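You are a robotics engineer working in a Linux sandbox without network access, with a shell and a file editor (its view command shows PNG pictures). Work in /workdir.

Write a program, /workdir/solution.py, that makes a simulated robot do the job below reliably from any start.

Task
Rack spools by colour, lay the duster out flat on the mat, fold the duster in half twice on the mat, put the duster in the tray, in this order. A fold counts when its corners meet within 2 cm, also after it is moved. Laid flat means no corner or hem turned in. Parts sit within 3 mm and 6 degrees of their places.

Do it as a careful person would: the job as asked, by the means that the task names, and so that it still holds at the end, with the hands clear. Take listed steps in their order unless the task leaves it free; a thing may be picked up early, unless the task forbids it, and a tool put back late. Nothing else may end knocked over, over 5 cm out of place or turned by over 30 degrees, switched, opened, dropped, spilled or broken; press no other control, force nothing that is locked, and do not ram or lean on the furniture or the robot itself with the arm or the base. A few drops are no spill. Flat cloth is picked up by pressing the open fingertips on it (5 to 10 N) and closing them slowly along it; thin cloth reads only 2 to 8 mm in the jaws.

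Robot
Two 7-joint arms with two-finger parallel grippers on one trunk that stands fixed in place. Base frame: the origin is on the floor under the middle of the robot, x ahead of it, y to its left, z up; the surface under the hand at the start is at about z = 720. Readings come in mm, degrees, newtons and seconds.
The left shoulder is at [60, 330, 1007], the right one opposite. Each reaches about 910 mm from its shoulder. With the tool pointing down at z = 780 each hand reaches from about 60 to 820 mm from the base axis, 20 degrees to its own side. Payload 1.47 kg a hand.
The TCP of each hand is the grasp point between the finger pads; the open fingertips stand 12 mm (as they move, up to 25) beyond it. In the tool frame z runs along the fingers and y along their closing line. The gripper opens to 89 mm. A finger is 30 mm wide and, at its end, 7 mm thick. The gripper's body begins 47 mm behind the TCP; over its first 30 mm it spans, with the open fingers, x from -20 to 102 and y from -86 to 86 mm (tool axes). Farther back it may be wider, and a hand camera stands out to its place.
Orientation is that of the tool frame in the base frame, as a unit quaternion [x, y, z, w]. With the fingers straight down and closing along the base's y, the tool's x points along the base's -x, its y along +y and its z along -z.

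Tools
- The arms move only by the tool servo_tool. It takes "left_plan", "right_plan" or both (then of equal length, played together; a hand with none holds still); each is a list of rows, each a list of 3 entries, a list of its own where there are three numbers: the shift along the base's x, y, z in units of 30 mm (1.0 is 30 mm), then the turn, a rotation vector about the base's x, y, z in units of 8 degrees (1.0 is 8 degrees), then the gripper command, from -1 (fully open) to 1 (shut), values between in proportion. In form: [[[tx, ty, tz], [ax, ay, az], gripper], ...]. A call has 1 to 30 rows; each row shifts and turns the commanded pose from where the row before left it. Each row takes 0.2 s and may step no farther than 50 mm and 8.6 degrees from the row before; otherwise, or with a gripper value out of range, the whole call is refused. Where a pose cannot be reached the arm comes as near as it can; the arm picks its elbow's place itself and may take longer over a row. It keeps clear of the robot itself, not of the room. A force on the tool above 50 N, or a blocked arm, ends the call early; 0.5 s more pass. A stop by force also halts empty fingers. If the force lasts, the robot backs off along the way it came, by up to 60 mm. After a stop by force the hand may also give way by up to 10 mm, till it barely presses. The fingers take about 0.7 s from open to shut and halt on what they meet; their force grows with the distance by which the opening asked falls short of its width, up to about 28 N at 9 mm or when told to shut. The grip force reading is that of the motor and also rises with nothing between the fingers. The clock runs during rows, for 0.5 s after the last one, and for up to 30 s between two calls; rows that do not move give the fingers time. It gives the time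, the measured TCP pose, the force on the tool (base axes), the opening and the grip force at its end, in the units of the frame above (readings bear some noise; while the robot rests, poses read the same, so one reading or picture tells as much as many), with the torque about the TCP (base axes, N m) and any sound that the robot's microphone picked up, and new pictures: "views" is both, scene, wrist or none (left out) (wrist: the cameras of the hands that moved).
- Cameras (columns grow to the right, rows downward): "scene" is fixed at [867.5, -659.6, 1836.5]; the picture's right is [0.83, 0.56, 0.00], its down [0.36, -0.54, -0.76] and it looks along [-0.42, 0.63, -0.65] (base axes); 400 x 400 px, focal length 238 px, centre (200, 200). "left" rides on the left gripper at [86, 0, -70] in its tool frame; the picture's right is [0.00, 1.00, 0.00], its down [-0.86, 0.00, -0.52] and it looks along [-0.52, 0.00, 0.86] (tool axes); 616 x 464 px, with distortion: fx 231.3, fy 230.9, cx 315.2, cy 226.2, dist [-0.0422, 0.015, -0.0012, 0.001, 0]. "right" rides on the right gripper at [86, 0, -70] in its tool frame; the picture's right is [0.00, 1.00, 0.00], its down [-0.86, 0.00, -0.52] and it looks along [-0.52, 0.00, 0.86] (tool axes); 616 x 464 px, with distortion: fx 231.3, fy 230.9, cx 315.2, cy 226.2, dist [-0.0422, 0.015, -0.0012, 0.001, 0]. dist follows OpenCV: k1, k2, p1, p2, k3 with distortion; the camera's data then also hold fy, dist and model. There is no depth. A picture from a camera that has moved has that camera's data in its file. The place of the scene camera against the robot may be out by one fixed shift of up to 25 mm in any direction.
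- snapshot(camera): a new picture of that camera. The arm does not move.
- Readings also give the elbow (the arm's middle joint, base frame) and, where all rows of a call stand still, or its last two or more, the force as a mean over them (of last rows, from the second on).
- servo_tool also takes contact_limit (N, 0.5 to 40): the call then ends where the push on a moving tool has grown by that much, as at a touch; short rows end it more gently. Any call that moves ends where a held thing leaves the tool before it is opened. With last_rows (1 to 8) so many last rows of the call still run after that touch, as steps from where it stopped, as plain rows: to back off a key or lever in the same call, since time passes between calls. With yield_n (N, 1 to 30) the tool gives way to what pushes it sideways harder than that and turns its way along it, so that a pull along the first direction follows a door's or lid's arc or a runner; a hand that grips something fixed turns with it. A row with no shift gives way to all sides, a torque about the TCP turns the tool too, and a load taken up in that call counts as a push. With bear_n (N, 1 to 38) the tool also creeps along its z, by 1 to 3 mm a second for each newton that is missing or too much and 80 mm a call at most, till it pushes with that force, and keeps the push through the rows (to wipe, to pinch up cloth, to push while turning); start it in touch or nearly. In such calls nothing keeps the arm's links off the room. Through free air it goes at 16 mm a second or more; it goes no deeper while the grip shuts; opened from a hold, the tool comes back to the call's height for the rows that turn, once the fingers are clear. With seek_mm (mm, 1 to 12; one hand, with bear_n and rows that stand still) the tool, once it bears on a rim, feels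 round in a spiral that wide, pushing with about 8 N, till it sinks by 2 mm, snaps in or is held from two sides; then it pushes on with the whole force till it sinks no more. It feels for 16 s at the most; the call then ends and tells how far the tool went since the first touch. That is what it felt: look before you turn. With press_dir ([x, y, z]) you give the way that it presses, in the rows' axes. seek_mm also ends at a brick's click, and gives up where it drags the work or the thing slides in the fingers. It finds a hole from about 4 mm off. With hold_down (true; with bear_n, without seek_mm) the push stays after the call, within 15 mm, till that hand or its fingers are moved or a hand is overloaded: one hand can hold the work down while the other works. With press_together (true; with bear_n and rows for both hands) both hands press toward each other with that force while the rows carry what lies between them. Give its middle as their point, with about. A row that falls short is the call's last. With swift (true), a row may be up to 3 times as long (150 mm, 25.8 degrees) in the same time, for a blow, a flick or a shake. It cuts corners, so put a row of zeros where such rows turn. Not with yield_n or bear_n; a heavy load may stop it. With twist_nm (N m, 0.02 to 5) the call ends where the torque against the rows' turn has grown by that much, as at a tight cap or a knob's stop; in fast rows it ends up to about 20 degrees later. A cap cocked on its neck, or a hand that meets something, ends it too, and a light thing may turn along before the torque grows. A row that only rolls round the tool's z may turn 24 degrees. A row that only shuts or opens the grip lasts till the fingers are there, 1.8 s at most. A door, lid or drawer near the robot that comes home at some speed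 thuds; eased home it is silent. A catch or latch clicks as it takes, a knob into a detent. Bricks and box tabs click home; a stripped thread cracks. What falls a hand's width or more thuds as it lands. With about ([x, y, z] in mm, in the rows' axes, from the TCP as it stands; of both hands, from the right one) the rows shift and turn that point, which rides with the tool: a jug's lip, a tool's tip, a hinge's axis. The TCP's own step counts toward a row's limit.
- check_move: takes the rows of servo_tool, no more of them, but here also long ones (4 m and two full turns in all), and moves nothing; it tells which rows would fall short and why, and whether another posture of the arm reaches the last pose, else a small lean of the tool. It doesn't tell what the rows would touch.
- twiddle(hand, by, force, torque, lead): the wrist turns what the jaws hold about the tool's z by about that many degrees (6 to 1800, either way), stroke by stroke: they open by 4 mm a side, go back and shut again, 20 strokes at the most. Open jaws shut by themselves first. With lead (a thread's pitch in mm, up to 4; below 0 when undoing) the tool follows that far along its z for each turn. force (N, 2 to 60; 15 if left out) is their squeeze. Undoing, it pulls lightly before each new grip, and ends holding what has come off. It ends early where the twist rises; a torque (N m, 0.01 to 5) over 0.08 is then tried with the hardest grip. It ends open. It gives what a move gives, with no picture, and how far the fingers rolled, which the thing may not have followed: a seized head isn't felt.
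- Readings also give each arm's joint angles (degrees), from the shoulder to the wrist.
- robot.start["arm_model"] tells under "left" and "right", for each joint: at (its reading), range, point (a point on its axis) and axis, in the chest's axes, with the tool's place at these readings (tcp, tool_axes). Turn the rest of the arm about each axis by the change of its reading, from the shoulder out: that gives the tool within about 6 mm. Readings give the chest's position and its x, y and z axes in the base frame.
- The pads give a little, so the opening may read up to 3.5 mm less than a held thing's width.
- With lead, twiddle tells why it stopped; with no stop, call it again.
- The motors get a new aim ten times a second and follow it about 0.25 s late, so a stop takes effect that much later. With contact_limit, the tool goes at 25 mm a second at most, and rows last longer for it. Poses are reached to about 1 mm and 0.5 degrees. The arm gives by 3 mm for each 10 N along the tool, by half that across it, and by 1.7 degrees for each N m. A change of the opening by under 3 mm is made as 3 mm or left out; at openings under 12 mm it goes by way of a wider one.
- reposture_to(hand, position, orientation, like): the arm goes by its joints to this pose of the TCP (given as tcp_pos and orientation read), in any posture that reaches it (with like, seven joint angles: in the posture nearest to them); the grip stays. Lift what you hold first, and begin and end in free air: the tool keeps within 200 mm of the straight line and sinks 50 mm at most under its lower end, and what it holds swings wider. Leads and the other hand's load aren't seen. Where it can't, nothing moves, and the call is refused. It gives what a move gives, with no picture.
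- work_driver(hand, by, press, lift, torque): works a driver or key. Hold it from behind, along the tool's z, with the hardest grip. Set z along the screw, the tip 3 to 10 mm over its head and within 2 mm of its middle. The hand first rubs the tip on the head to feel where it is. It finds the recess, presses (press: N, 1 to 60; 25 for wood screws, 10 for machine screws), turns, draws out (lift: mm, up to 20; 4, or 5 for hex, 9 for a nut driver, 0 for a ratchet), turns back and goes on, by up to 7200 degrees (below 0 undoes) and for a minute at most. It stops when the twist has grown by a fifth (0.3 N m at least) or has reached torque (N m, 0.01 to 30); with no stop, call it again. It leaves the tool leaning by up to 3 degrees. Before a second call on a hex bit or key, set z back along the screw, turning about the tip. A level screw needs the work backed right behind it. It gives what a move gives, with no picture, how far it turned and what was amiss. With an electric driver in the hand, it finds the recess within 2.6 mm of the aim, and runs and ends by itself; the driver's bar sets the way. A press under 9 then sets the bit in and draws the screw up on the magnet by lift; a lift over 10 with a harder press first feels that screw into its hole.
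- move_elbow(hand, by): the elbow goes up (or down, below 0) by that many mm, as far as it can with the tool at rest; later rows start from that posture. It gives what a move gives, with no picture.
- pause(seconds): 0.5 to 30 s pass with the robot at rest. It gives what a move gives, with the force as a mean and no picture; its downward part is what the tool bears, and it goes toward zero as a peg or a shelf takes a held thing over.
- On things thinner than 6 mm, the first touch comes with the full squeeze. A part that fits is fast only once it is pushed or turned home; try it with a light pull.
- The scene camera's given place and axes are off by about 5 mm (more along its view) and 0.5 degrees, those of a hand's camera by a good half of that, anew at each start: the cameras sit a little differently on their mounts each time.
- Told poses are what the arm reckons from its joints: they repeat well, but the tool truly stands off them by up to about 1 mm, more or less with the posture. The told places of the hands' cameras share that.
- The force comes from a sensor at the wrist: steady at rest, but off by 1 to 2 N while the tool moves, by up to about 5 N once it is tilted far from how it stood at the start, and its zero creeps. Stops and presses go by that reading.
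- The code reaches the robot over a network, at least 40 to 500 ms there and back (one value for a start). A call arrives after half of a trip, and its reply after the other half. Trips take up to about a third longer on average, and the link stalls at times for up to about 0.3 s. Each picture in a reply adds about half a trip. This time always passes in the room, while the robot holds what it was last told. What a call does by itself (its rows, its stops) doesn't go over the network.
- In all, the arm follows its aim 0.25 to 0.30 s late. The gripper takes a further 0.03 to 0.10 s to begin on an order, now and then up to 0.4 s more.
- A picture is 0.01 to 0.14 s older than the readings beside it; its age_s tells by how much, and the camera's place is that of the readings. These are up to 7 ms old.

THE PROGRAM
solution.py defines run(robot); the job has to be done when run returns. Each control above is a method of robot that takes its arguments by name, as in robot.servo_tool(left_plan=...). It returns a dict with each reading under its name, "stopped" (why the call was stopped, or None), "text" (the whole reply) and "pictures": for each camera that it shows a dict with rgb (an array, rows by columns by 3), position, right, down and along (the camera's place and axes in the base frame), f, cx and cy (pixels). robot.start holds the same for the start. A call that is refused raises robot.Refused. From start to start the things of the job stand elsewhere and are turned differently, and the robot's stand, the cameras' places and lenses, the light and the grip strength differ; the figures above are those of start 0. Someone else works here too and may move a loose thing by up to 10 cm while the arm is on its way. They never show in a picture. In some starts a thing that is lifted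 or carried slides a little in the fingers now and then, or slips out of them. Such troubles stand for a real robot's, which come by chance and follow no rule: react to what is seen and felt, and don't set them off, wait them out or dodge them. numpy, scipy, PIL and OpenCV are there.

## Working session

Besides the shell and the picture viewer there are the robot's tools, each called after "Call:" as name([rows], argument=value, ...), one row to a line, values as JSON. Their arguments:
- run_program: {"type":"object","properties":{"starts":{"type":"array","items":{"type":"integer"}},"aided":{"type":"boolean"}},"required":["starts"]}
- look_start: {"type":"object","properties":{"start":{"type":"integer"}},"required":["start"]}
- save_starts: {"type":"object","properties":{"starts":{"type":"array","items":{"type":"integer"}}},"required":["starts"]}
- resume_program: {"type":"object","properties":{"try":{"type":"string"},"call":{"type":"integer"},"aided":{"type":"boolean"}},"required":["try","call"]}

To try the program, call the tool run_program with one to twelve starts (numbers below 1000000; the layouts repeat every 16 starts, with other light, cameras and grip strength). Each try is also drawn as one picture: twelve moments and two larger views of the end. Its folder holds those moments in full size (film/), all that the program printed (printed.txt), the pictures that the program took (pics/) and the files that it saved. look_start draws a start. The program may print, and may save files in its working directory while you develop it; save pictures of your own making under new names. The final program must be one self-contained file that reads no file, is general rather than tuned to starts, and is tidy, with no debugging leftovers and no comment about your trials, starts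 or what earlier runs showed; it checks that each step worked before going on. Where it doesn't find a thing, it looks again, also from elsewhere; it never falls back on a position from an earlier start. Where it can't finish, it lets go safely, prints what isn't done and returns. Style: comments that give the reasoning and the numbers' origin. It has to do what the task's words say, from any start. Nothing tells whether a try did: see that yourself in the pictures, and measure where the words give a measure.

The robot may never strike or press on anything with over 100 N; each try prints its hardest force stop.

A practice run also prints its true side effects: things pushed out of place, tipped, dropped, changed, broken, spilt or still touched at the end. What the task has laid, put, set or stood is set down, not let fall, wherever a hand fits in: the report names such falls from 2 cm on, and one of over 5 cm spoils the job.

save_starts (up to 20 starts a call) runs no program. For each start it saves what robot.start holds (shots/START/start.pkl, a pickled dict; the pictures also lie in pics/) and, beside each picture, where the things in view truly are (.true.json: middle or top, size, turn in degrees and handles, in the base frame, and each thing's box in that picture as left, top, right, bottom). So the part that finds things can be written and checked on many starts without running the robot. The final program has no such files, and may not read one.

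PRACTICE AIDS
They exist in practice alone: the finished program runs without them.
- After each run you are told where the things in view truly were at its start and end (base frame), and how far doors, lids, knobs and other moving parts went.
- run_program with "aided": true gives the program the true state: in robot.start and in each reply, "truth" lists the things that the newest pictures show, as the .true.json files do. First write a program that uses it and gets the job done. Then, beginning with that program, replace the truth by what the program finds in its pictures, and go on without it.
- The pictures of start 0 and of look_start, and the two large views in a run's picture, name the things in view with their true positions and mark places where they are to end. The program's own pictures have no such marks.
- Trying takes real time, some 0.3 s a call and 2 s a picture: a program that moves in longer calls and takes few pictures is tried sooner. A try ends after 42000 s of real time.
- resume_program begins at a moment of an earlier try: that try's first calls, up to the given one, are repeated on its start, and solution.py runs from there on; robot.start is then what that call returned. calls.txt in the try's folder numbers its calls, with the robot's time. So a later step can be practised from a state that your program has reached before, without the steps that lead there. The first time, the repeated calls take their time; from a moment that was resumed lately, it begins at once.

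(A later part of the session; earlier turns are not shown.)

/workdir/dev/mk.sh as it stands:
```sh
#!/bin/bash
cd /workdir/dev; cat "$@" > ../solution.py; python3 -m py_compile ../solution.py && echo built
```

```bash
cd /workdir; ls; ls src dev; cat mk.sh; wc -l src/*; cat src/a_core.py src/b_see.py
```

```text
__pycache__
dev
mk.sh
pics
runs
shots
solution.py
src
start0
dev:
base.py
crop.py
e1.py
e13.py
e14.py
e15.py
e16.py
e17.py
e18.py
e19.py
e2.py
e20.py
e21.py
e22.py
e3.py
e4.py
e5.py
e6.py
e7.py
e8.py
e9.py
mk.sh
mont.py
off.py
prim.py
r.sh
seq.sh
t1.py
t2.py
t3.py
top.py
v
vis.py
zoom.py

src:
a_core.py
b_see.py
c_bench.py
c_cloth.py
d_spool.py
r1.py
r2.py
r3.py
z_dev.py
#!/bin/bash
cd /workdir/src; cat a_core.py b_see.py $(ls c_*.py d_*.py e_*.py 2>/dev/null) z_dev.py "$@" > ../solution.py; python3 -m py_compile ../solution.py && echo built
  187 src/a_core.py
  126 src/b_see.py
   88 src/c_bench.py
  222 src/c_cloth.py
  242 src/d_spool.py
   14 src/r1.py
   25 src/r2.py
   11 src/r3.py
   63 src/z_dev.py
  978 total
from itertools import combinations, product

import numpy as np
import cv2
from scipy.optimize import least_squares, linear_sum_assignment
from scipy.spatial.transform import Rotation as Rot

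L, R = HANDS = ("left", "right")
SIDE = {L: 1.0, R: -1.0}
OTHER = {L: R, R: L}
SHOULDER = {L: np.array([60.0, 330.0, 1007.0]), R: np.array([60.0, -330.0, 1007.0])}
DOWN = Rot.from_quat([0, 1, 0, 0])
OPEN = 89.0
TABLE_Z = 720.0
MAT_Z = 723.0
SQUARE = np.array([[-1.0, -1.0], [1.0, -1.0], [1.0, 1.0], [-1.0, 1.0]])


class Trouble(Exception):
    """A step did not work out; the caller lets go, looks again and decides anew."""


def V(*a):
    return np.array(a, float)


def norm(v):
    return float(np.linalg.norm(v))


def unit(v):
    return np.asarray(v, float) / (norm(v) + 1e-12)


def perp(v):
    return V(-v[1], v[0])


def heading(v):
    return float(np.degrees(np.arctan2(v[1], v[0])))


def direction(deg):
    return V(np.cos(np.radians(deg)), np.sin(np.radians(deg)))


def wrap(deg):
    return (deg + 180) % 360 - 180


def attitude(yaw, lean=(0, 0)):
    """Tool orientation. yaw: the heading the hand camera looks to. lean: the way (xy) and degrees the fingertips swing out."""
    return Rot.from_rotvec([lean[1], -lean[0], 0], degrees=True) * Rot.from_euler("z", yaw, degrees=True) * DOWN


def azimuth(h, p):
    return heading(np.asarray(p[:2]) - SHOULDER[h][:2])


def wind(h, yaw, p):
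    """The yaw's value within the one turn that the last joint allows; its stop lies where the camera faces the shoulder."""
    return azimuth(h, p) + (yaw - azimuth(h, p)) % 360 - (0 if h == L else 360)


def yaw_room(h, yaw, p):
    """Degrees left between this (wound) yaw and the last joint's nearer stop."""
    rel = (yaw - azimuth(h, p)) * SIDE[h]
    return min(rel, 360 - rel) - 5


def stretch_of(h, p, lean):
    """Shoulder to wrist, mm. The wrist lies 247 mm up the tool and 76 mm toward the shoulder; 648 is the arm's full stretch."""
    z = attitude(0, lean).apply([0, 0, 1])
    w = np.asarray(p, float) - 247 * z - SHOULDER[h]
    return norm(w - 76 * unit(w - (w @ z) * z))


def lean_for(h, p, along=None, base=(0, 0), limit=628):
    """The least outward lean (only along the given line, if any) that brings p within reach."""
    out = unit(np.asarray(p[:2], float) - SHOULDER[h][:2])
    if along is not None:
        out = along * np.sign(along @ out)
    for a in range(0, 81, 2):
        lean = base + out * a
        if stretch_of(h, p, lean) <= limit:
            break
    return lean


def tip_length(w):
    """How far the fingertips stand beyond the TCP; the linkage swings them forward as they shut."""
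    return float(np.interp(w, [0, 36, 50, 70, 84, 89], [26, 25, 23.5, 19.7, 15, 12]))


def tips_at(xy, z, yaw, lean, w):
    """The aim that puts the middle of the fingertips over xy and their lowest edge at z."""
    ax = attitude(yaw, lean).as_matrix()
    tip = ax[:, 2] * tip_length(w)
    low = abs(ax[2, 0]) * 15 + abs(ax[2, 1]) * (w / 2 + 7)
    return dict(p=V(xy[0] - tip[0], xy[1] - tip[1], z + low - tip[2]), yaw=yaw, lean=V(*lean), w=w)


class Arms:
    """Moves the hands through lists of aims, and keeps the newest readings and pictures."""

    def __init__(self, robot):
        self.robot = robot
        self.last = robot.pause(seconds=0.5)
        self.pictures = dict(robot.start["pictures"])
        self.mount = {h: np.zeros(6) for h in HANDS}
        self.asked = {h: 0.0 if self.gap(h) < 12 else self.gap(h) for h in HANDS}

    def view(self, h):
        return View(self.pictures[h], self.mount[h])

    def pos(self, h):
        return V(*self.last[h + "_tcp_pos"])

    def rot(self, h):
        return Rot.from_quat(self.last[h + "_orientation"])

    def gap(self, h):
        return self.last[h + "_grip_width"]

    def force(self, h):
        return V(*self.last[h + "_ft_force"])

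    def tips(self, h):
        return self.pos(h) + self.rot(h).apply([0, 0, tip_length(self.gap(h))])

    def yaw_lean(self, h):
        z = self.rot(h).apply([0, 0, 1])
        lean = unit(z[:2]) * np.degrees(np.arccos(np.clip(-z[2], -1, 1)))
        yaw = heading((attitude(0, lean) * DOWN.inv()).inv().apply(self.rot(h).apply([-1, 0, 0])))
        by_joint = azimuth(h, self.pos(h)) + (180 + self.last[h + "_joint angles"][6]) * SIDE[h]
        return by_joint + wrap(yaw - by_joint), lean

    def call(self, name, **kw):
        reply = getattr(self.robot, name)(**kw)
        self.pictures.update(reply.get("pictures") or {})
        if name not in ("snapshot", "check_move"):
            self.last = reply
        return reply

    def rows(self, legs, step, turn):
        """A leg maps hands to aims: p (place), z (height), d (shift), yaw, lean, w (opening); "rows" and "step" slow it."""
        hands = [h for h in HANDS if any(h in leg for leg in legs)]
        now = {h: np.r_[self.pos(h), self.yaw_lean(h)[0], self.yaw_lean(h)[1], self.asked[h]] for h in hands}
        rows = {h: [] for h in hands}
        for leg in legs:
            goal, n = {}, leg.get("rows", 1)
            for h in hands:
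                g, aim = now[h].copy(), leg.get(h, {})
                g[:3] = aim.get("p", g[:3]) + aim.get("d", 0)
                g[2], g[3], g[4:6], g[6] = aim.get("z", g[2]), aim.get("yaw", g[3]), aim.get("lean", g[4:6]), aim.get("w", g[6])
                e = g - now[h]
                n = max(n, int(np.ceil(norm(e[:3]) / leg.get("step", step))), int(np.ceil((abs(e[3]) + norm(e[4:6])) / turn)))
                goal[h] = g
            for h in hands:
                path = np.linspace(now[h], goal[h], n + 1)
                for a, b in zip(path, path[1:]):
                    spin = (attitude(b[3], b[4:6]) * attitude(a[3], a[4:6]).inv()).as_rotvec(degrees=True)
                    rows[h].append([((b - a)[:3] / 30).tolist(), (spin / 8).tolist(), float(np.clip(1 - 2 * b[6] / OPEN, -1, 1))])
            now = goal
        return rows

    def move(self, *legs, step=40.0, turn=8.0, views="none", may_stop=False, **options):
        """Plays the legs. A stop or a pose out of reach raises Trouble, unless a stop is what the move is for."""
        rows = self.rows(legs, step, turn)
        total = len(next(iter(rows.values())))
        for i in range(0, total, 30):
            plan = {h + "_plan": rows[h][i:i + 30] for h in rows}
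            reply = self.call("servo_tool", views=views if i + 30 >= total else "none", **plan, **options)
            short = "out of reach" in reply["text"]
            for h in rows:
                self.asked[h] = (1 - plan[h + "_plan"][-1][2]) * OPEN / 2
                if (short or reply["stopped"]) and abs(self.asked[h] - self.gap(h)) > 8 and self.asked[h] > 0:
                    self.asked[h] = self.gap(h) if self.gap(h) > 12 else 0.0
            if short or (reply["stopped"] and not may_stop):
                raise Trouble(reply["stopped"] or "out of reach")
            if reply["stopped"]:
                break
        return reply

    def travel(self, *legs, **options):
        """A quick move through free air; the still row at its end stops it from cutting the corner."""
        return self.move(*legs, {h: {} for h in HANDS if any(h in leg for leg in legs)}, step=100, turn=22, swift=True, **options)


def level(xy, z):
    xy = np.asarray(xy, float)
    return np.concatenate([xy, np.full(xy.shape[:-1] + (1,), z)], -1)


class View:
    """One picture with its camera: maps between pixels and the base frame."""

    def __init__(self, pic, mount=(0, 0, 0, 0, 0, 0)):
        """mount: how far the camera sits off its told place, in its own axes: three shifts (mm), three turns (degrees)."""
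        self.rgb = np.asarray(pic["rgb"])
        told = np.array([pic["right"], pic["down"], pic["along"]], float)
        self.eye = V(*pic["position"]) + V(*mount[:3]) @ told
        self.axes = Rot.from_rotvec(mount[3:], degrees=True).as_matrix().T @ told
        self.K = np.array([[pic["f"], 0, pic["cx"] - 0.5], [0, pic.get("fy", pic["f"]), pic["cy"] - 0.5], [0, 0, 1.0]])
        self.dist = np.array(pic.get("dist", np.zeros(5)), float)

    def pixels(self, pts):
        q = (np.asarray(pts, float) - self.eye) @ self.axes.T
        depth = np.maximum(q[..., 2], 1e-6)
        x, y = q[..., 0] / depth, q[..., 1] / depth
        outside = x * x + y * y > 4.0
        x, y = np.where(outside, 3.0, x), np.where(outside, 3.0, y)
        r2 = x * x + y * y
        k1, k2, p1, p2, k3 = self.dist
        k = 1 + r2 * (k1 + r2 * (k2 + r2 * k3))
        u = x * k + 2 * p1 * x * y + p2 * (r2 + 2 * x * x)
        v = y * k + p1 * (r2 + 2 * y * y) + 2 * p2 * x * y
        return np.stack([self.K[0, 0] * u + self.K[0, 2], self.K[1, 1] * v + self.K[1, 2]], -1)

    def rays(self, px):
        n = cv2.undistortPointsIter(np.asarray(px, float).reshape(-1, 1, 2), self.K, self.dist, None, None, (3, 20, 1e-9)).reshape(-1, 2)
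        return np.c_[n, np.ones(len(n))] @ self.axes

    def on_plane(self, px, z):
        d = self.rays(px)
        return self.eye + d * ((z - self.eye[2]) / d[:, 2])[:, None]

    def sample(self, pts):
        """The colours at these points of the room (an array of rows by columns by 3), and which of them the picture shows."""
        px = self.pixels(pts).astype(np.float32)
        return cv2.remap(self.rgb, px, None, cv2.INTER_CUBIC), cv2.remap(self.clear(), px, None, cv2.INTER_LINEAR) == 255

    def clear(self):
        """Pixels that the hand's own open fingers and body leave free."""
        v, u = np.indices(self.rgb.shape[:2])
        du, dv = abs(u - self.K[0, 2]), v - self.K[1, 2]
        return ((dv < 28) | ((du < 66) & (dv < 170))).astype(np.uint8) * 255


class Plan:
    """A grid on a level z, rows along x and columns along y, onto which pictures are redrawn as seen from straight above."""

    def __init__(self, centre, half, z, scale=1.0):
        half = np.broadcast_to(half, 2)
        self.z, self.scale = z, scale
        self.origin = np.asarray(centre[:2], float) - half
        self.xy = np.stack(np.meshgrid(*[self.origin[i] + scale * np.arange(int(2 * half[i] / scale) + 1) for i in (0, 1)], indexing="ij"), -1)

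    def draw(self, view):
        """The picture on this grid, and where it shows anything."""
        return view.sample(level(self.xy, self.z))

    def mm(self, col_row):
        return self.origin + self.scale * np.asarray(col_row, float)[..., ::-1]

    def cell(self, xy):
        return ((np.asarray(xy, float)[..., :2] - self.origin) / self.scale)[..., ::-1]


def yellowness(rgb):
    c = rgb.astype(np.float32) + 4
    return (c[..., 0] + c[..., 1] - 2 * c[..., 2]) / c.sum(-1)


def largest(mask):
    n, label, stats, _ = cv2.connectedComponentsWithStats(mask.astype(np.uint8))
    return label == 1 + np.argmax(stats[1:, 4]) if n > 1 else mask


class Outline:
    """The duster's shape on the table, from one or two pictures."""

    def __init__(self, views, mat, z=724.5):
        self.plan = plan = Plan(mat[:2] + V(0, 140), (300, 335), z)
        votes, seen = 0, 0
        for view in views:
            rgb, clear = plan.draw(view)
            soft = cv2.GaussianBlur(rgb, (0, 0), 1.0)
            votes = votes + (clear & (yellowness(soft) > 0.28) & (soft[..., 1] > 0.62 * soft[..., 0]))
            seen = seen + clear.astype(int)
        mask = cv2.morphologyEx(((votes == seen) & (seen > 0)).astype(np.uint8), cv2.MORPH_OPEN, np.ones((3, 3)))
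        rims = cv2.findContours(mask, cv2.RETR_EXTERNAL, cv2.CHAIN_APPROX_NONE)[0]
        if not rims or max(map(cv2.contourArea, rims)) < 3000:
            raise Trouble("the duster is not in view")
        rim = max(rims, key=cv2.contourArea)
        self.mask = cv2.drawContours(np.zeros_like(mask), [rim], -1, 1, -1)
        self.area = float(self.mask.sum())
        self.centre = plan.xy[self.mask > 0].mean(0)
        self.depth = cv2.distanceTransform(self.mask, cv2.DIST_L2, 5)
        self.rim = plan.mm(rim[:, 0])
        self.polygon = plan.mm(cv2.approxPolyDP(rim, 6.0, True)[:, 0])
        if cv2.contourArea(self.polygon.astype(np.float32), True) < 0:
            self.polygon = self.polygon[::-1]

    def inside(self, xy):
        """How far a point lies within the outline, 0 if outside."""
        c, r = np.round(self.plan.cell(xy)).astype(int)
        return float(self.depth[r, c]) if 0 <= r < self.depth.shape[0] and 0 <= c < self.depth.shape[1] else 0.0

    def wedge(self, tip, radius=40):
        """The way into the cloth from a point of the rim, and the angle that the cloth fills there."""
        pts = self.plan.xy[self.mask > 0]
        near = pts[np.linalg.norm(pts - tip, axis=1) < radius]
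        return unit(near.mean(0) - tip), len(near) / (np.pi * radius ** 2) * 360

    def corners(self):
        """The four rim points that span the most: near right, far right, far left, near left."""
        hull = cv2.approxPolyDP(cv2.convexHull(self.rim.astype(np.float32)), 1.5, True)[:, 0].astype(float)
        quads = hull[np.array(list(combinations(range(len(hull)), 4)))]
        d1, d2 = quads[:, 2] - quads[:, 0], quads[:, 3] - quads[:, 1]
        quad = quads[np.argmax(abs(d1[:, 0] * d2[:, 1] - d1[:, 1] * d2[:, 0]))]
        quad = quad[np.argsort([heading(c - quad.mean(0)) for c in quad])]
        return np.roll(quad, -np.argmax([np.sum(np.roll(quad, -k, 0) * SQUARE) for k in range(4)]), 0)
```

```bash
cd /workdir; cat src/c_bench.py src/d_spool.py src/z_dev.py src/r3.py
```

```text
RIM_Z = MAT_Z - 1.5


def blueness(rgb):
    c = rgb.astype(np.float32) + 4
    return (c[..., 2] - c[..., 0]) / c.sum(-1)


def rough_mat(views):
    """The big blue square on the table: x, y, turn and half side, good to some millimetres. None if it isn't seen whole."""
    plan = Plan((600, 0), (400, 700), MAT_Z, 3.0)
    mask = np.zeros(plan.xy.shape[:2], bool)
    for view in views:
        rgb, clear = plan.draw(view)
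        blue = cv2.GaussianBlur(blueness(rgb), (0, 0), 1.0)
        mask |= clear & (blue > np.median(blue[clear]) + 0.08) & (rgb[..., 1] > rgb[..., 0])
    mask = cv2.morphologyEx(mask.astype(np.uint8), cv2.MORPH_OPEN, np.ones((9, 9)))
    for rim in sorted(cv2.findContours(mask, cv2.RETR_EXTERNAL, cv2.CHAIN_APPROX_NONE)[0], key=cv2.contourArea, reverse=True):
        centre, size, turn = cv2.minAreaRect(plan.mm(rim[:, 0]).astype(np.float32))
        if 300 < min(size) and max(size) < 1.1 * min(size) and 9 * cv2.contourArea(rim) > 0.7 * size[0] * size[1]:
            return V(*centre, (turn + 45) % 90 - 45, np.mean(size) / 2)
    return None


def mat_edges(view, mat):
    """Pixels on the mat's four sides, with the side's number. Mat and table differ most in red."""
    across = np.arange(-14, 14.1, 0.5)
    found = []
    for side in range(4):
        out = direction(mat[2] + 90 * side)
        xy = mat[:2] + np.arange(15 - mat[3], mat[3] - 14, 10)[:, None, None] * perp(out) + (mat[3] + across)[:, None] * out
        rgb, clear = view.sample(level(xy, RIM_Z))
        red = cv2.blur(rgb[..., 0].astype(np.float32), (3, 1))
        for i in np.flatnonzero(clear.all(1)):
            k = 8 + np.argmax(red[i, 12:-4] - red[i, 4:-12])
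            inner, outer = rgb[i, k - 8:k - 5].mean(0), rgb[i, k + 6:k + 9].mean(0)
            if outer[0] > 1.4 * inner[0] and blueness(inner) > blueness(outer) + 0.08 and yellowness(outer) < 0.2:
                share = np.clip((red[i, k - 6:k + 7] - inner[0]) / (outer[0] - inner[0]), 0, 1)
                found.append((*view.pixels(level(xy[i, k] + out * 0.5 * (6.5 - share.sum()), RIM_Z)), side))
    return np.array(found).reshape(-1, 3)


def fit_mounts(shots, mat):
    """The two cameras' mounts and the mat that make its sides fall together in all pictures. shots: (hand, picture)."""
    edges = [mat_edges(View(pic), mat) for _, pic in shots]

    def misses(q):
        out = [q[:12] / np.tile([3, 3, 3, 0.4, 0.4, 0.4], 2)]
        for (h, pic), e in zip(shots, edges):
            if len(e):
                xy = View(pic, q[:12].reshape(2, 6)[HANDS.index(h)]).on_plane(e[:, :2], RIM_Z)[:, :2]
                out.append(np.sum((xy - q[12:14]) * direction(q[14] + 90 * e[:, 2]).T, 1) - q[15])
        return np.concatenate(out)
    fit = least_squares(misses, np.r_[np.zeros(12), mat], loss="soft_l1", f_scale=0.7, diff_step=1e-4)
    miss = abs(fit.fun[12:])
    log("calibration", np.round(fit.x, 2).tolist(), [len(e) for e in edges], np.percentile(miss, [50, 90]).round(2))  # dev
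    if len(miss) < 200 or np.median(miss) > 1.0:
        raise Trouble("the mat's sides do not agree between the pictures")
    return dict(zip(HANDS, fit.x[:12].reshape(2, 6))), fit.x[12:]


def look_from(arms, places):
    """places: hand -> (x, y, z, yaw). The still rows let the arm come to rest, as a picture is older than its pose."""
    aims = {}
    for h, (*p, yaw) in places.items():
        room = np.clip((yaw - azimuth(h, p)) * SIDE[h], 20, 340)
        aims[h] = dict(p=V(*p), yaw=azimuth(h, p) + room * SIDE[h], lean=lean_for(h, p), w=OPEN)
    arms.travel(aims, {h: {} for h in aims} | {"rows": 4}, views="wrist")
    a = {h: (arms.pos(h), arms.rot(h)) for h in aims}; arms.call("pause", seconds=1); log("settle", [(norm(arms.pos(h) - a[h][0]).__round__(2), np.degrees((arms.rot(h) * a[h][1].inv()).magnitude()).round(2)) for h in aims])  # dev
    return [arms.view(h) for h in places]


def find_mat(arms):
    """Finds the mat and, from its sides as seen from three ways and heights, how the hand cameras truly sit."""
    for x, y in ((480, 0), (520, 200), (520, -200)):
        mat = rough_mat(look_from(arms, {h: (x, y + 200 * SIDE[h], 1130, 0) for h in HANDS}))
        if mat is not None:
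            break
    else:
        raise Trouble("no mat is in sight")
    shots = [(h, arms.pictures[h]) for h in HANDS]
    for ahead, aside, z, yaw in ((10, 160, 1000, 170), (-30, 130, 880, 270)):
        look_from(arms, {h: (mat[0] + ahead, mat[1] + aside * SIDE[h], z, yaw * SIDE[h]) for h in HANDS})
        shots += [(h, arms.pictures[h]) for h in HANDS]
    arms.mount, mat = fit_mounts(shots, mat)
    return mat


SPOOL_R, SPOOL_H = 23.2, 52.0
DISC_R, DISC_Z, PEG_Z = 27.0, 738.5, 778.0
GRIP_DEPTH = 15.0


def ring(centre, radius, n=48):
    return np.asarray(centre, float) + level(np.multiply.outer(np.atleast_1d(radius), direction(np.arange(n) * 360 / n).T), 0)


def rim_pixels(view, centre, radius, span):
    """Pixels of the sharpest colour step on 48 spokes about a level circle."""
    r = radius + np.arange(-span - 1, span + 1.01, 0.25)
    rgb, clear = view.sample(ring(centre, r))
    step = cv2.blur(np.linalg.norm(rgb[8:].astype(float) - rgb[:-8], axis=2), (1, 5))
    weight = np.maximum(step - 0.6 * step.max(0), 0) * (abs(r[4:-4, None] - r[4:-4][step.argmax(0)]) < 2.5) + 1e-9
    at = r[4:-4] @ weight / weight.sum(0)
    return view.pixels(centre + (ring((0, 0, 0), 1)[0] * at[:, None])[clear.all(0) & (step.max(0) > 8)])


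def fit_circle(view, centre, radius, span=5.0):
    """A level circle near the guess: its centre, its radius and the share of its rim that was seen."""
    q, share = V(*centre[:2], radius), 0.0
    for reach in (span, 2.5):
        px = rim_pixels(view, V(*q[:2], centre[2]), q[2], reach)
        if len(px) < 16:
            return centre, radius, 0.0
        xy = view.on_plane(px, centre[2])[:, :2]
        fit = least_squares(lambda c: np.linalg.norm(xy - c[:2], axis=1) - c[2], q, loss="cauchy", f_scale=0.5)
        q, share = fit.x, np.sum(abs(fit.fun) < 1.0) / 48
    return V(*q[:2], centre[2]), q[2], share


def peaks(score, least, apart):
    top = (score >= cv2.dilate(score, np.ones((apart, apart)))) & (score > least)
    return sorted(np.argwhere(top)[:, ::-1], key=lambda c: -score[c[1], c[0]])


def colour_at(view, pts):
    rgb, clear = view.sample(np.reshape(pts, (1, -1, 3)))
    return np.median(rgb[clear], axis=0) if clear.sum() >= 6 else None


def find_flanges(view, centre, half, z):
    """Spool tops near level z: an even, pale ring round a dark bore. Gives each one's centre and radius as drawn on that level."""
    plan = Plan(centre, half, z, 1.5)
    rgb, clear = plan.draw(view)
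    pale = rgb.min(2).astype(np.float32) + 1
    r = np.hypot(*np.mgrid[-12:13, -12:13]) * plan.scale
    face, bore = (((r > a) & (r < b)) / np.sum((r > a) & (r < b)) for a, b in ((9, 18), (-1, 3.5)))
    mean = cv2.filter2D(pale, -1, face)
    spread = np.sqrt(np.maximum(cv2.filter2D(pale * pale, -1, face) - mean * mean, 0))
    score = (mean - cv2.filter2D(pale, -1, bore) - 2 * spread) / (mean + 20) * clear * (cv2.filter2D(rgb.max(2).astype(np.float32), -1, face) < 1.35 * mean)
    found = []
    for cell in peaks(score, 0.3, 15)[:12]:
        c, radius, share = fit_circle(view, V(*plan.mm(cell), z), SPOOL_R)
        if share > 0.5 and abs(radius - SPOOL_R) < 5 and norm(c[:2] - plan.mm(cell)) < 4:
            found.append((c, radius))
    return found


def find_discs(view, centre, half):
    """The rack's free pegs: round patches with wood about them. Gives each one's centre and colour."""
    plan = Plan(centre, half, DISC_Z, 2.0)
    rgb, clear = plan.draw(view)
    soft = cv2.GaussianBlur(rgb.astype(np.float32), (0, 0), 0.7)
    score = 0
    for u in direction(np.arange(0, 360, 15)).T:
        inner, outer = (np.roll(soft, np.round(u * r / plan.scale).astype(int), (0, 1)) for r in (DISC_R - 4, DISC_R + 3))
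        score = score + np.minimum(np.linalg.norm(inner - outer, axis=2) / 35, 1) / 24
    found = []
    for cell in peaks(cv2.GaussianBlur(score * clear, (0, 0), 1.0), 0.6, 15)[:20]:
        c, radius, share = fit_circle(view, V(*plan.mm(cell), DISC_Z), DISC_R, 4)
        if share > 0.55 and abs(radius - DISC_R) < 1.5:
            wood, colour = colour_at(view, ring(c, DISC_R + 3)), colour_at(view, ring(c, (14, 21)))
            if wood is not None and blueness(wood) < blueness(np.median(rgb[clear], axis=0)) - 0.04:
                found.append((c, colour))
    return found


def thread_colour(view, top, others):
    """The colour of the thread on the side that faces the camera, where no flange hides it; None if too little shows."""
    facing = heading(view.eye[:2] - top[:2])
    pts = np.array([[*(top[:2] + 19 * direction(facing + a)), top[2] - d] for a in range(-40, 41, 10) for d in range(10, 45, 3)])
    seen = np.ones(len(pts), bool)
    for c, depths in [(top, (0,))] + [(c, (0, 15, 30)) for c in others if c is not top]:
        for z in c[2] - V(*depths):
            cross = pts + (view.eye - pts) * ((z - pts[:, 2]) / (view.eye[2] - pts[:, 2]))[:, None]
            seen &= (np.linalg.norm(cross[:, :2] - c[:2], axis=1) > SPOOL_R + 3) | (pts[:, 2] > z)
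    return colour_at(view, pts[seen]) if seen.sum() >= 18 else None


def held_pose(view, tcp, u):
    """Where a held spool sits between the pads: its top's offset along u (the way to the camera) and height over the TCP, and its tilt."""
    # Edges that the hand's camera sees: (radius, depth under the top, arc about u) of top rim, bore, top flange's and foot flange's lower rims.
    edges = ((HR, 0, (110, 250)), (BR, 0, (0, 345)), (HR, FL, (-55, 55)), (HR, SPOOL_H, (-55, 55)))
    model = np.array([[[*((r + side) * direction(a)), -depth] for side in (-1, 1)] for r, depth, arc in edges for a in np.linspace(*arc, 16)])
    soft = cv2.GaussianBlur(np.log(view.rgb.astype(np.float32) + 20), (0, 0), 0.8)
    q = V(0, GRIP_DEPTH - 6, 0)
    for step, n in ((V(1.5, 1.5, 4), 9), (V(0.4, 0.4, 1), 4)):
        grid = q + step * np.array(list(product(range(-n, n + 1), range(-n, n + 1), range(-4, 5))))
        c, s = np.cos(np.radians(grid[:, 2:])), np.sin(np.radians(grid[:, 2:]))
        x, y, z = model.reshape(-1, 3).T
        xy = tcp[:2] + (grid[:, :1] + c * x - s * z)[..., None] * u + y[:, None] * perp(u)
        px = view.pixels(np.dstack([xy, tcp[2] + grid[:, 1:2] + s * x + c * z])).astype(np.float32)
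        shade = cv2.remap(soft, px, None, cv2.INTER_LINEAR)
        score = np.tanh(np.linalg.norm(shade[:, ::2] - shade[:, 1::2], axis=2) / 0.6).mean(1)
        q = grid[np.argmax(score)]
    log("held", score.max().round(2), q.round(1))  # dev
    if score.max() < 0.35:
        raise Trouble("the spool is not seen in the fingers")
    return q


def tone(rgb, white):
    """A colour as hue (a unit vector that shrinks to nothing for greys) and lightness, judged against a white of the same picture."""
    r, g, b = (np.asarray(rgb, float) + 12) / (np.asarray(white, float) + 12)
    hue = V(r - (g + b) / 2, 0.87 * (g - b)) / (r + g + b)
    return V(*(hue / max(norm(hue), 0.15)), (r + g + b) / 3)


def merge(items, within):
    """Groups (place, value) pairs that lie together: their mean place and the mean of the values that are known."""
    groups = []
    for place, value in items:
        near = [g for g in groups if norm(g[0][0] - place) < within]
        (near[0] if near else groups.append([]) or groups[-1]).append((place, value))
    known = [[v for _, v in g if v is not None] for g in groups]
    return [(np.mean([p for p, _ in g], axis=0), np.mean(k, axis=0) if k else None) for g, k in zip(groups, known)]


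class Spools:
    """Puts each spool on the peg of its colour, with the right hand."""

    def __init__(self, arms, mat):
        self.arms, self.mat = arms, V(*mat[:2])
        self.field = self.mat + V(40, -380), (330, 330)
        self.loose, self.racked, self.pegs = [], [], []

    def survey(self, shift=0):
        """Looks from both sides of the field, so that every spool shows its thread at least once."""
        loose, racked, pegs = [], [], []
        for dx, dy, z, yaw in ((-30, -290, 1060, -90), (10, -420, 1040, -270)):
            view, = look_from(self.arms, {R: (self.mat[0] + dx + shift, self.mat[1] + dy, z, yaw)})
            discs = find_discs(view, *self.field)
            tops = [c for c, radius in find_flanges(view, *self.field, TABLE_Z + SPOOL_H)
                    if not any(norm(view.pixels(c) - view.pixels(d)) < 8 for d, _ in discs)]
            high = [view.on_plane(view.pixels(c), DISC_Z + SPOOL_H)[0] for c in tops]
            up = [self.on_rack(view, c) for c in high]
            tops = [b if u else a for a, b, u in zip(tops, high, up)]
            if not tops:
                continue
            white = np.median([colour_at(view, ring(c, (10, 16))) for c in tops], axis=0)
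            pegs += [(c, tone(colour, white)) for c, colour in discs]
            for c, u in zip(tops, up):
                colour = thread_colour(view, c, tops)
                (racked if u else loose).append((c, None if colour is None else tone(colour, white)))
        self.loose, self.racked, self.pegs = merge(loose, 12), merge(racked, 12), merge(pegs, 12)
        say(f"survey loose {len(self.loose)} racked {len(self.racked)} pegs {len(self.pegs)}")  # dev

    @staticmethod
    def on_rack(view, top):
        """Whether the rack's wood lies about the foot of a spool whose top is here."""
        rgb, clear = view.sample(ring(V(*top[:2], DISC_Z), (29, 30)))
        table = np.median(blueness(view.sample(ring(V(*top[:2], TABLE_Z), (60, 75, 90)))[0]))
        return np.mean(clear & (blueness(rgb) < table - 0.05)) > 0.3

    def pairs(self):
        """Spools and pegs matched by colour. Thread is about 0.6 as light as the paint of its peg."""
        spools = [s for s in self.loose if s[1] is not None]
        cost = np.array([[norm(s[1] / [1, 1, 0.6] - p[1]) for p in self.pegs] for s in spools]).reshape(len(spools), len(self.pegs))
        return [(spools[i][0], self.pegs[j]) for i, j in zip(*linear_sum_assignment(cost)) if cost[i, j] < 0.6]

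    def grasp(self, top, peg):
        """Room for the fingers, yaw and pitch for taking this spool. The pitch stays as the hand turns, so it must suit the peg too."""
        things = [(c, SPOOL_R) for c, _ in self.loose if norm(c - top) > 20] + [(c, 33) for c, _ in self.racked + self.pegs]
        finger = np.array([[a, b * s] for a in (-15, 0, 15) for b in (32, 46) for s in (1, -1)])
        options = []
        for pitch in (0, -8, -16, -24, -32):
            if stretch_of(R, V(*peg[:2], 780), direction(-180) * pitch) > 630:
                continue
            for yaw in np.arange(-345, 0, 15.0):
                u = direction(yaw)
                if yaw_room(R, yaw, top) > 15 and stretch_of(R, top - V(0, 0, GRIP_DEPTH), u * pitch) < 632 and top[0] - 115 * u[0] < self.mat[0] + 345:
                    pts = top[:2] + finger @ [u, perp(u)]
                    room = min([20] + [np.linalg.norm(pts - c[:2], axis=1).min() - r for c, r in things])
                    options.append((room + pitch / 4 - abs(yaw + 180) / 60, room, yaw, pitch))
        if not options:
            raise Trouble("a spool stands out of reach")
        return max(options)[1:]

    def take(self, top, peg):
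        arms = self.arms
        for _ in range(3):
            room, yaw, pitch = self.grasp(top, peg)
            pose = dict(yaw=yaw, lean=direction(yaw) * pitch)
            arms.travel({R: dict(p=V(*top[:2], 836), w=62, **pose)}, {R: {}, "rows": 2}, views="wrist")
            seen = [c for c, radius in find_flanges(arms.view(R), top, 30, top[2]) if abs(radius - SPOOL_R) < 1.5]
            if not seen:
                raise Trouble("the spool has gone from its place")
            top, moved = seen[0], norm(seen[0] - top)
            if moved < 8:
                break
        say(f"take room {room:.0f} moved {moved:.1f} {top.round(1)}", [R])  # dev
        arms.move({R: dict(p=V(*top[:2], 808))}, {R: dict(z=top[2] - GRIP_DEPTH), "step": 5}, contact_limit=4)
        arms.move({R: dict(w=0)}, may_stop=True)
        say("shut", [R])  # dev
        if not 38 < arms.gap(R) < 49:
            raise Trouble("the fingers did not close on the spool")
        arms.move({R: dict(z=845)}, step=25)
        return pitch

    def put(self, peg, pitch):
        arms = self.arms
        pose = dict(yaw=-180, lean=direction(-180) * pitch)
        camera = attitude(**pose).apply([86, 0, -70])
        arms.move({R: dict(p=V(peg[0] + 55 - camera[0], peg[1], 852), **pose)}, {R: {}, "rows": 2}, views="wrist")
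        top, tilt = held_top(arms.view(R), arms.pos(R), direction(-180))
        disc, radius, share = fit_circle(arms.view(R), peg, DISC_R)
        say(f"held {(top - arms.pos(R)).round(1)} tilt {tilt:.1f} disc {(disc - peg).round(1)} r {radius:.1f} share {share:.2f}", [R])  # dev
        if share > 0.5:
            peg = disc
        tcp = V(*peg[:2], DISC_Z + SPOOL_H) - (top - arms.pos(R))
        arms.move({R: dict(p=tcp + V(0, 0, 62))}, {R: dict(p=tcp + V(0, 0, 50))}, {R: {}}, step=15)
        arms.move({R: dict(p=tcp - V(0, 0, 3))}, step=5, contact_limit=6, may_stop=True)
        say(f"down {(arms.pos(R) - tcp).round(1)}", [R])  # dev
        if arms.pos(R)[2] > tcp[2] + 4:
            arms.move({R: {}, "rows": 3}, bear_n=8, seek_mm=5, press_dir=[0, 0, -1], may_stop=True)
            arms.move({R: dict(z=tcp[2] - 3)}, step=5, contact_limit=8, may_stop=True)
            say(f"sought {(arms.pos(R) - tcp).round(1)}", [R])  # dev
        arms.move({R: dict(w=60)}, {R: dict(z=845), "step": 25}, may_stop=True)

    def rack_all(self):
        self.survey()
        pairs = self.pairs()
        while pairs:
            top, peg = pairs.pop(max(range(len(pairs)), key=lambda i: self.grasp(pairs[i][0], pairs[i][1][0])[0] + 0.01 * pairs[i][0][1]))
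            pitch = self.take(top, peg[0])
            self.loose = [s for s in self.loose if s[0] is not top]
            self.put(peg[0], pitch)
        self.survey()


# ---- development hooks
import json, time
_T0 = time.time()
_state = dict(n=0, truth=None, arms=None)


def log(*a):
    with open("log.txt", "a") as f:
        print(*a, file=f)


def _save(name, p, truth):
    open("p" + name + ".png", "wb").write(cv2.imencode(".png", np.asarray(p["rgb"])[:, :, ::-1])[1].tobytes())
    d = {k: (v.tolist() if hasattr(v, "tolist") else v) for k, v in p.items() if k != "rgb"}
    d["truth"] = truth
    d["mount"] = _state["arms"].mount.get(name.split("_")[1], np.zeros(6)).tolist()
    d["tag"] = _state.get("tag", "")
    json.dump(d, open("p" + name + ".json", "w"))


_call = Arms.call


def _traced(self, name, **kw):
    r = _call(self, name, **kw)
    _state["n"] += 1
    _state["arms"] = self
    if r.get("pictures"):
        _state["truth"] = r.get("truth")
        for c, p in r["pictures"].items():
            _save(f"{_state['n'] + 1:03d}_{c}", p, r.get("truth"))
    if name not in ("snapshot", "check_move"):
        extra = [l for l in r["text"].split("\n") if not l.startswith(("left_", "right_", "chest", "t:", "left joints", "right joints"))]
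        if extra and extra[0] != "taken":
            log("   !", _state["n"] + 1, " ".join(extra)[:200])
    return r


Arms.call = _traced


def truth(name, src=None):
    return [x for x in (src or _state["truth"] or []) if x["name"] == name]


def say(tag, hands=()):
    a = _state["arms"]
    s = f"[{_state['n'] + 1} t={a.last['t']:.0f}] {tag}"
    for h in hands:
        y, l = a.yaw_lean(h)
        s += f" | {h[0]} {np.round(a.pos(h)).astype(int).tolist()} y{y:.0f} l{l[0]:.0f},{l[1]:.0f} F{a.last[h + '_ft_force']} g{a.gap(h)}"
    log(s)


def say_cloth(tag, o=None):
    d = truth("duster")
    s = f"{tag}" + (f" area {o.area / 1000:.1f}" if o is not None else "")
    if d:
        d = d[0]
        s += f" open {d['lies_open']} top {d['top_z']:.0f} " + str([[int(v) for v in c] for c in d["own_corners"]]).replace(" ", "")
    say(s)


def run(robot):
    arms = Arms(robot)
    _state["arms"] = arms
    try:
        m = find_mat(arms)
        arms.travel({L: dict(p=V(m[0] - 100, m[1] + 300, 1000), yaw=270, lean=(0, 0))})
        Spools(arms, m).rack_all()
    except Trouble as e:
        say("TROUBLE " + str(e), HANDS)
```

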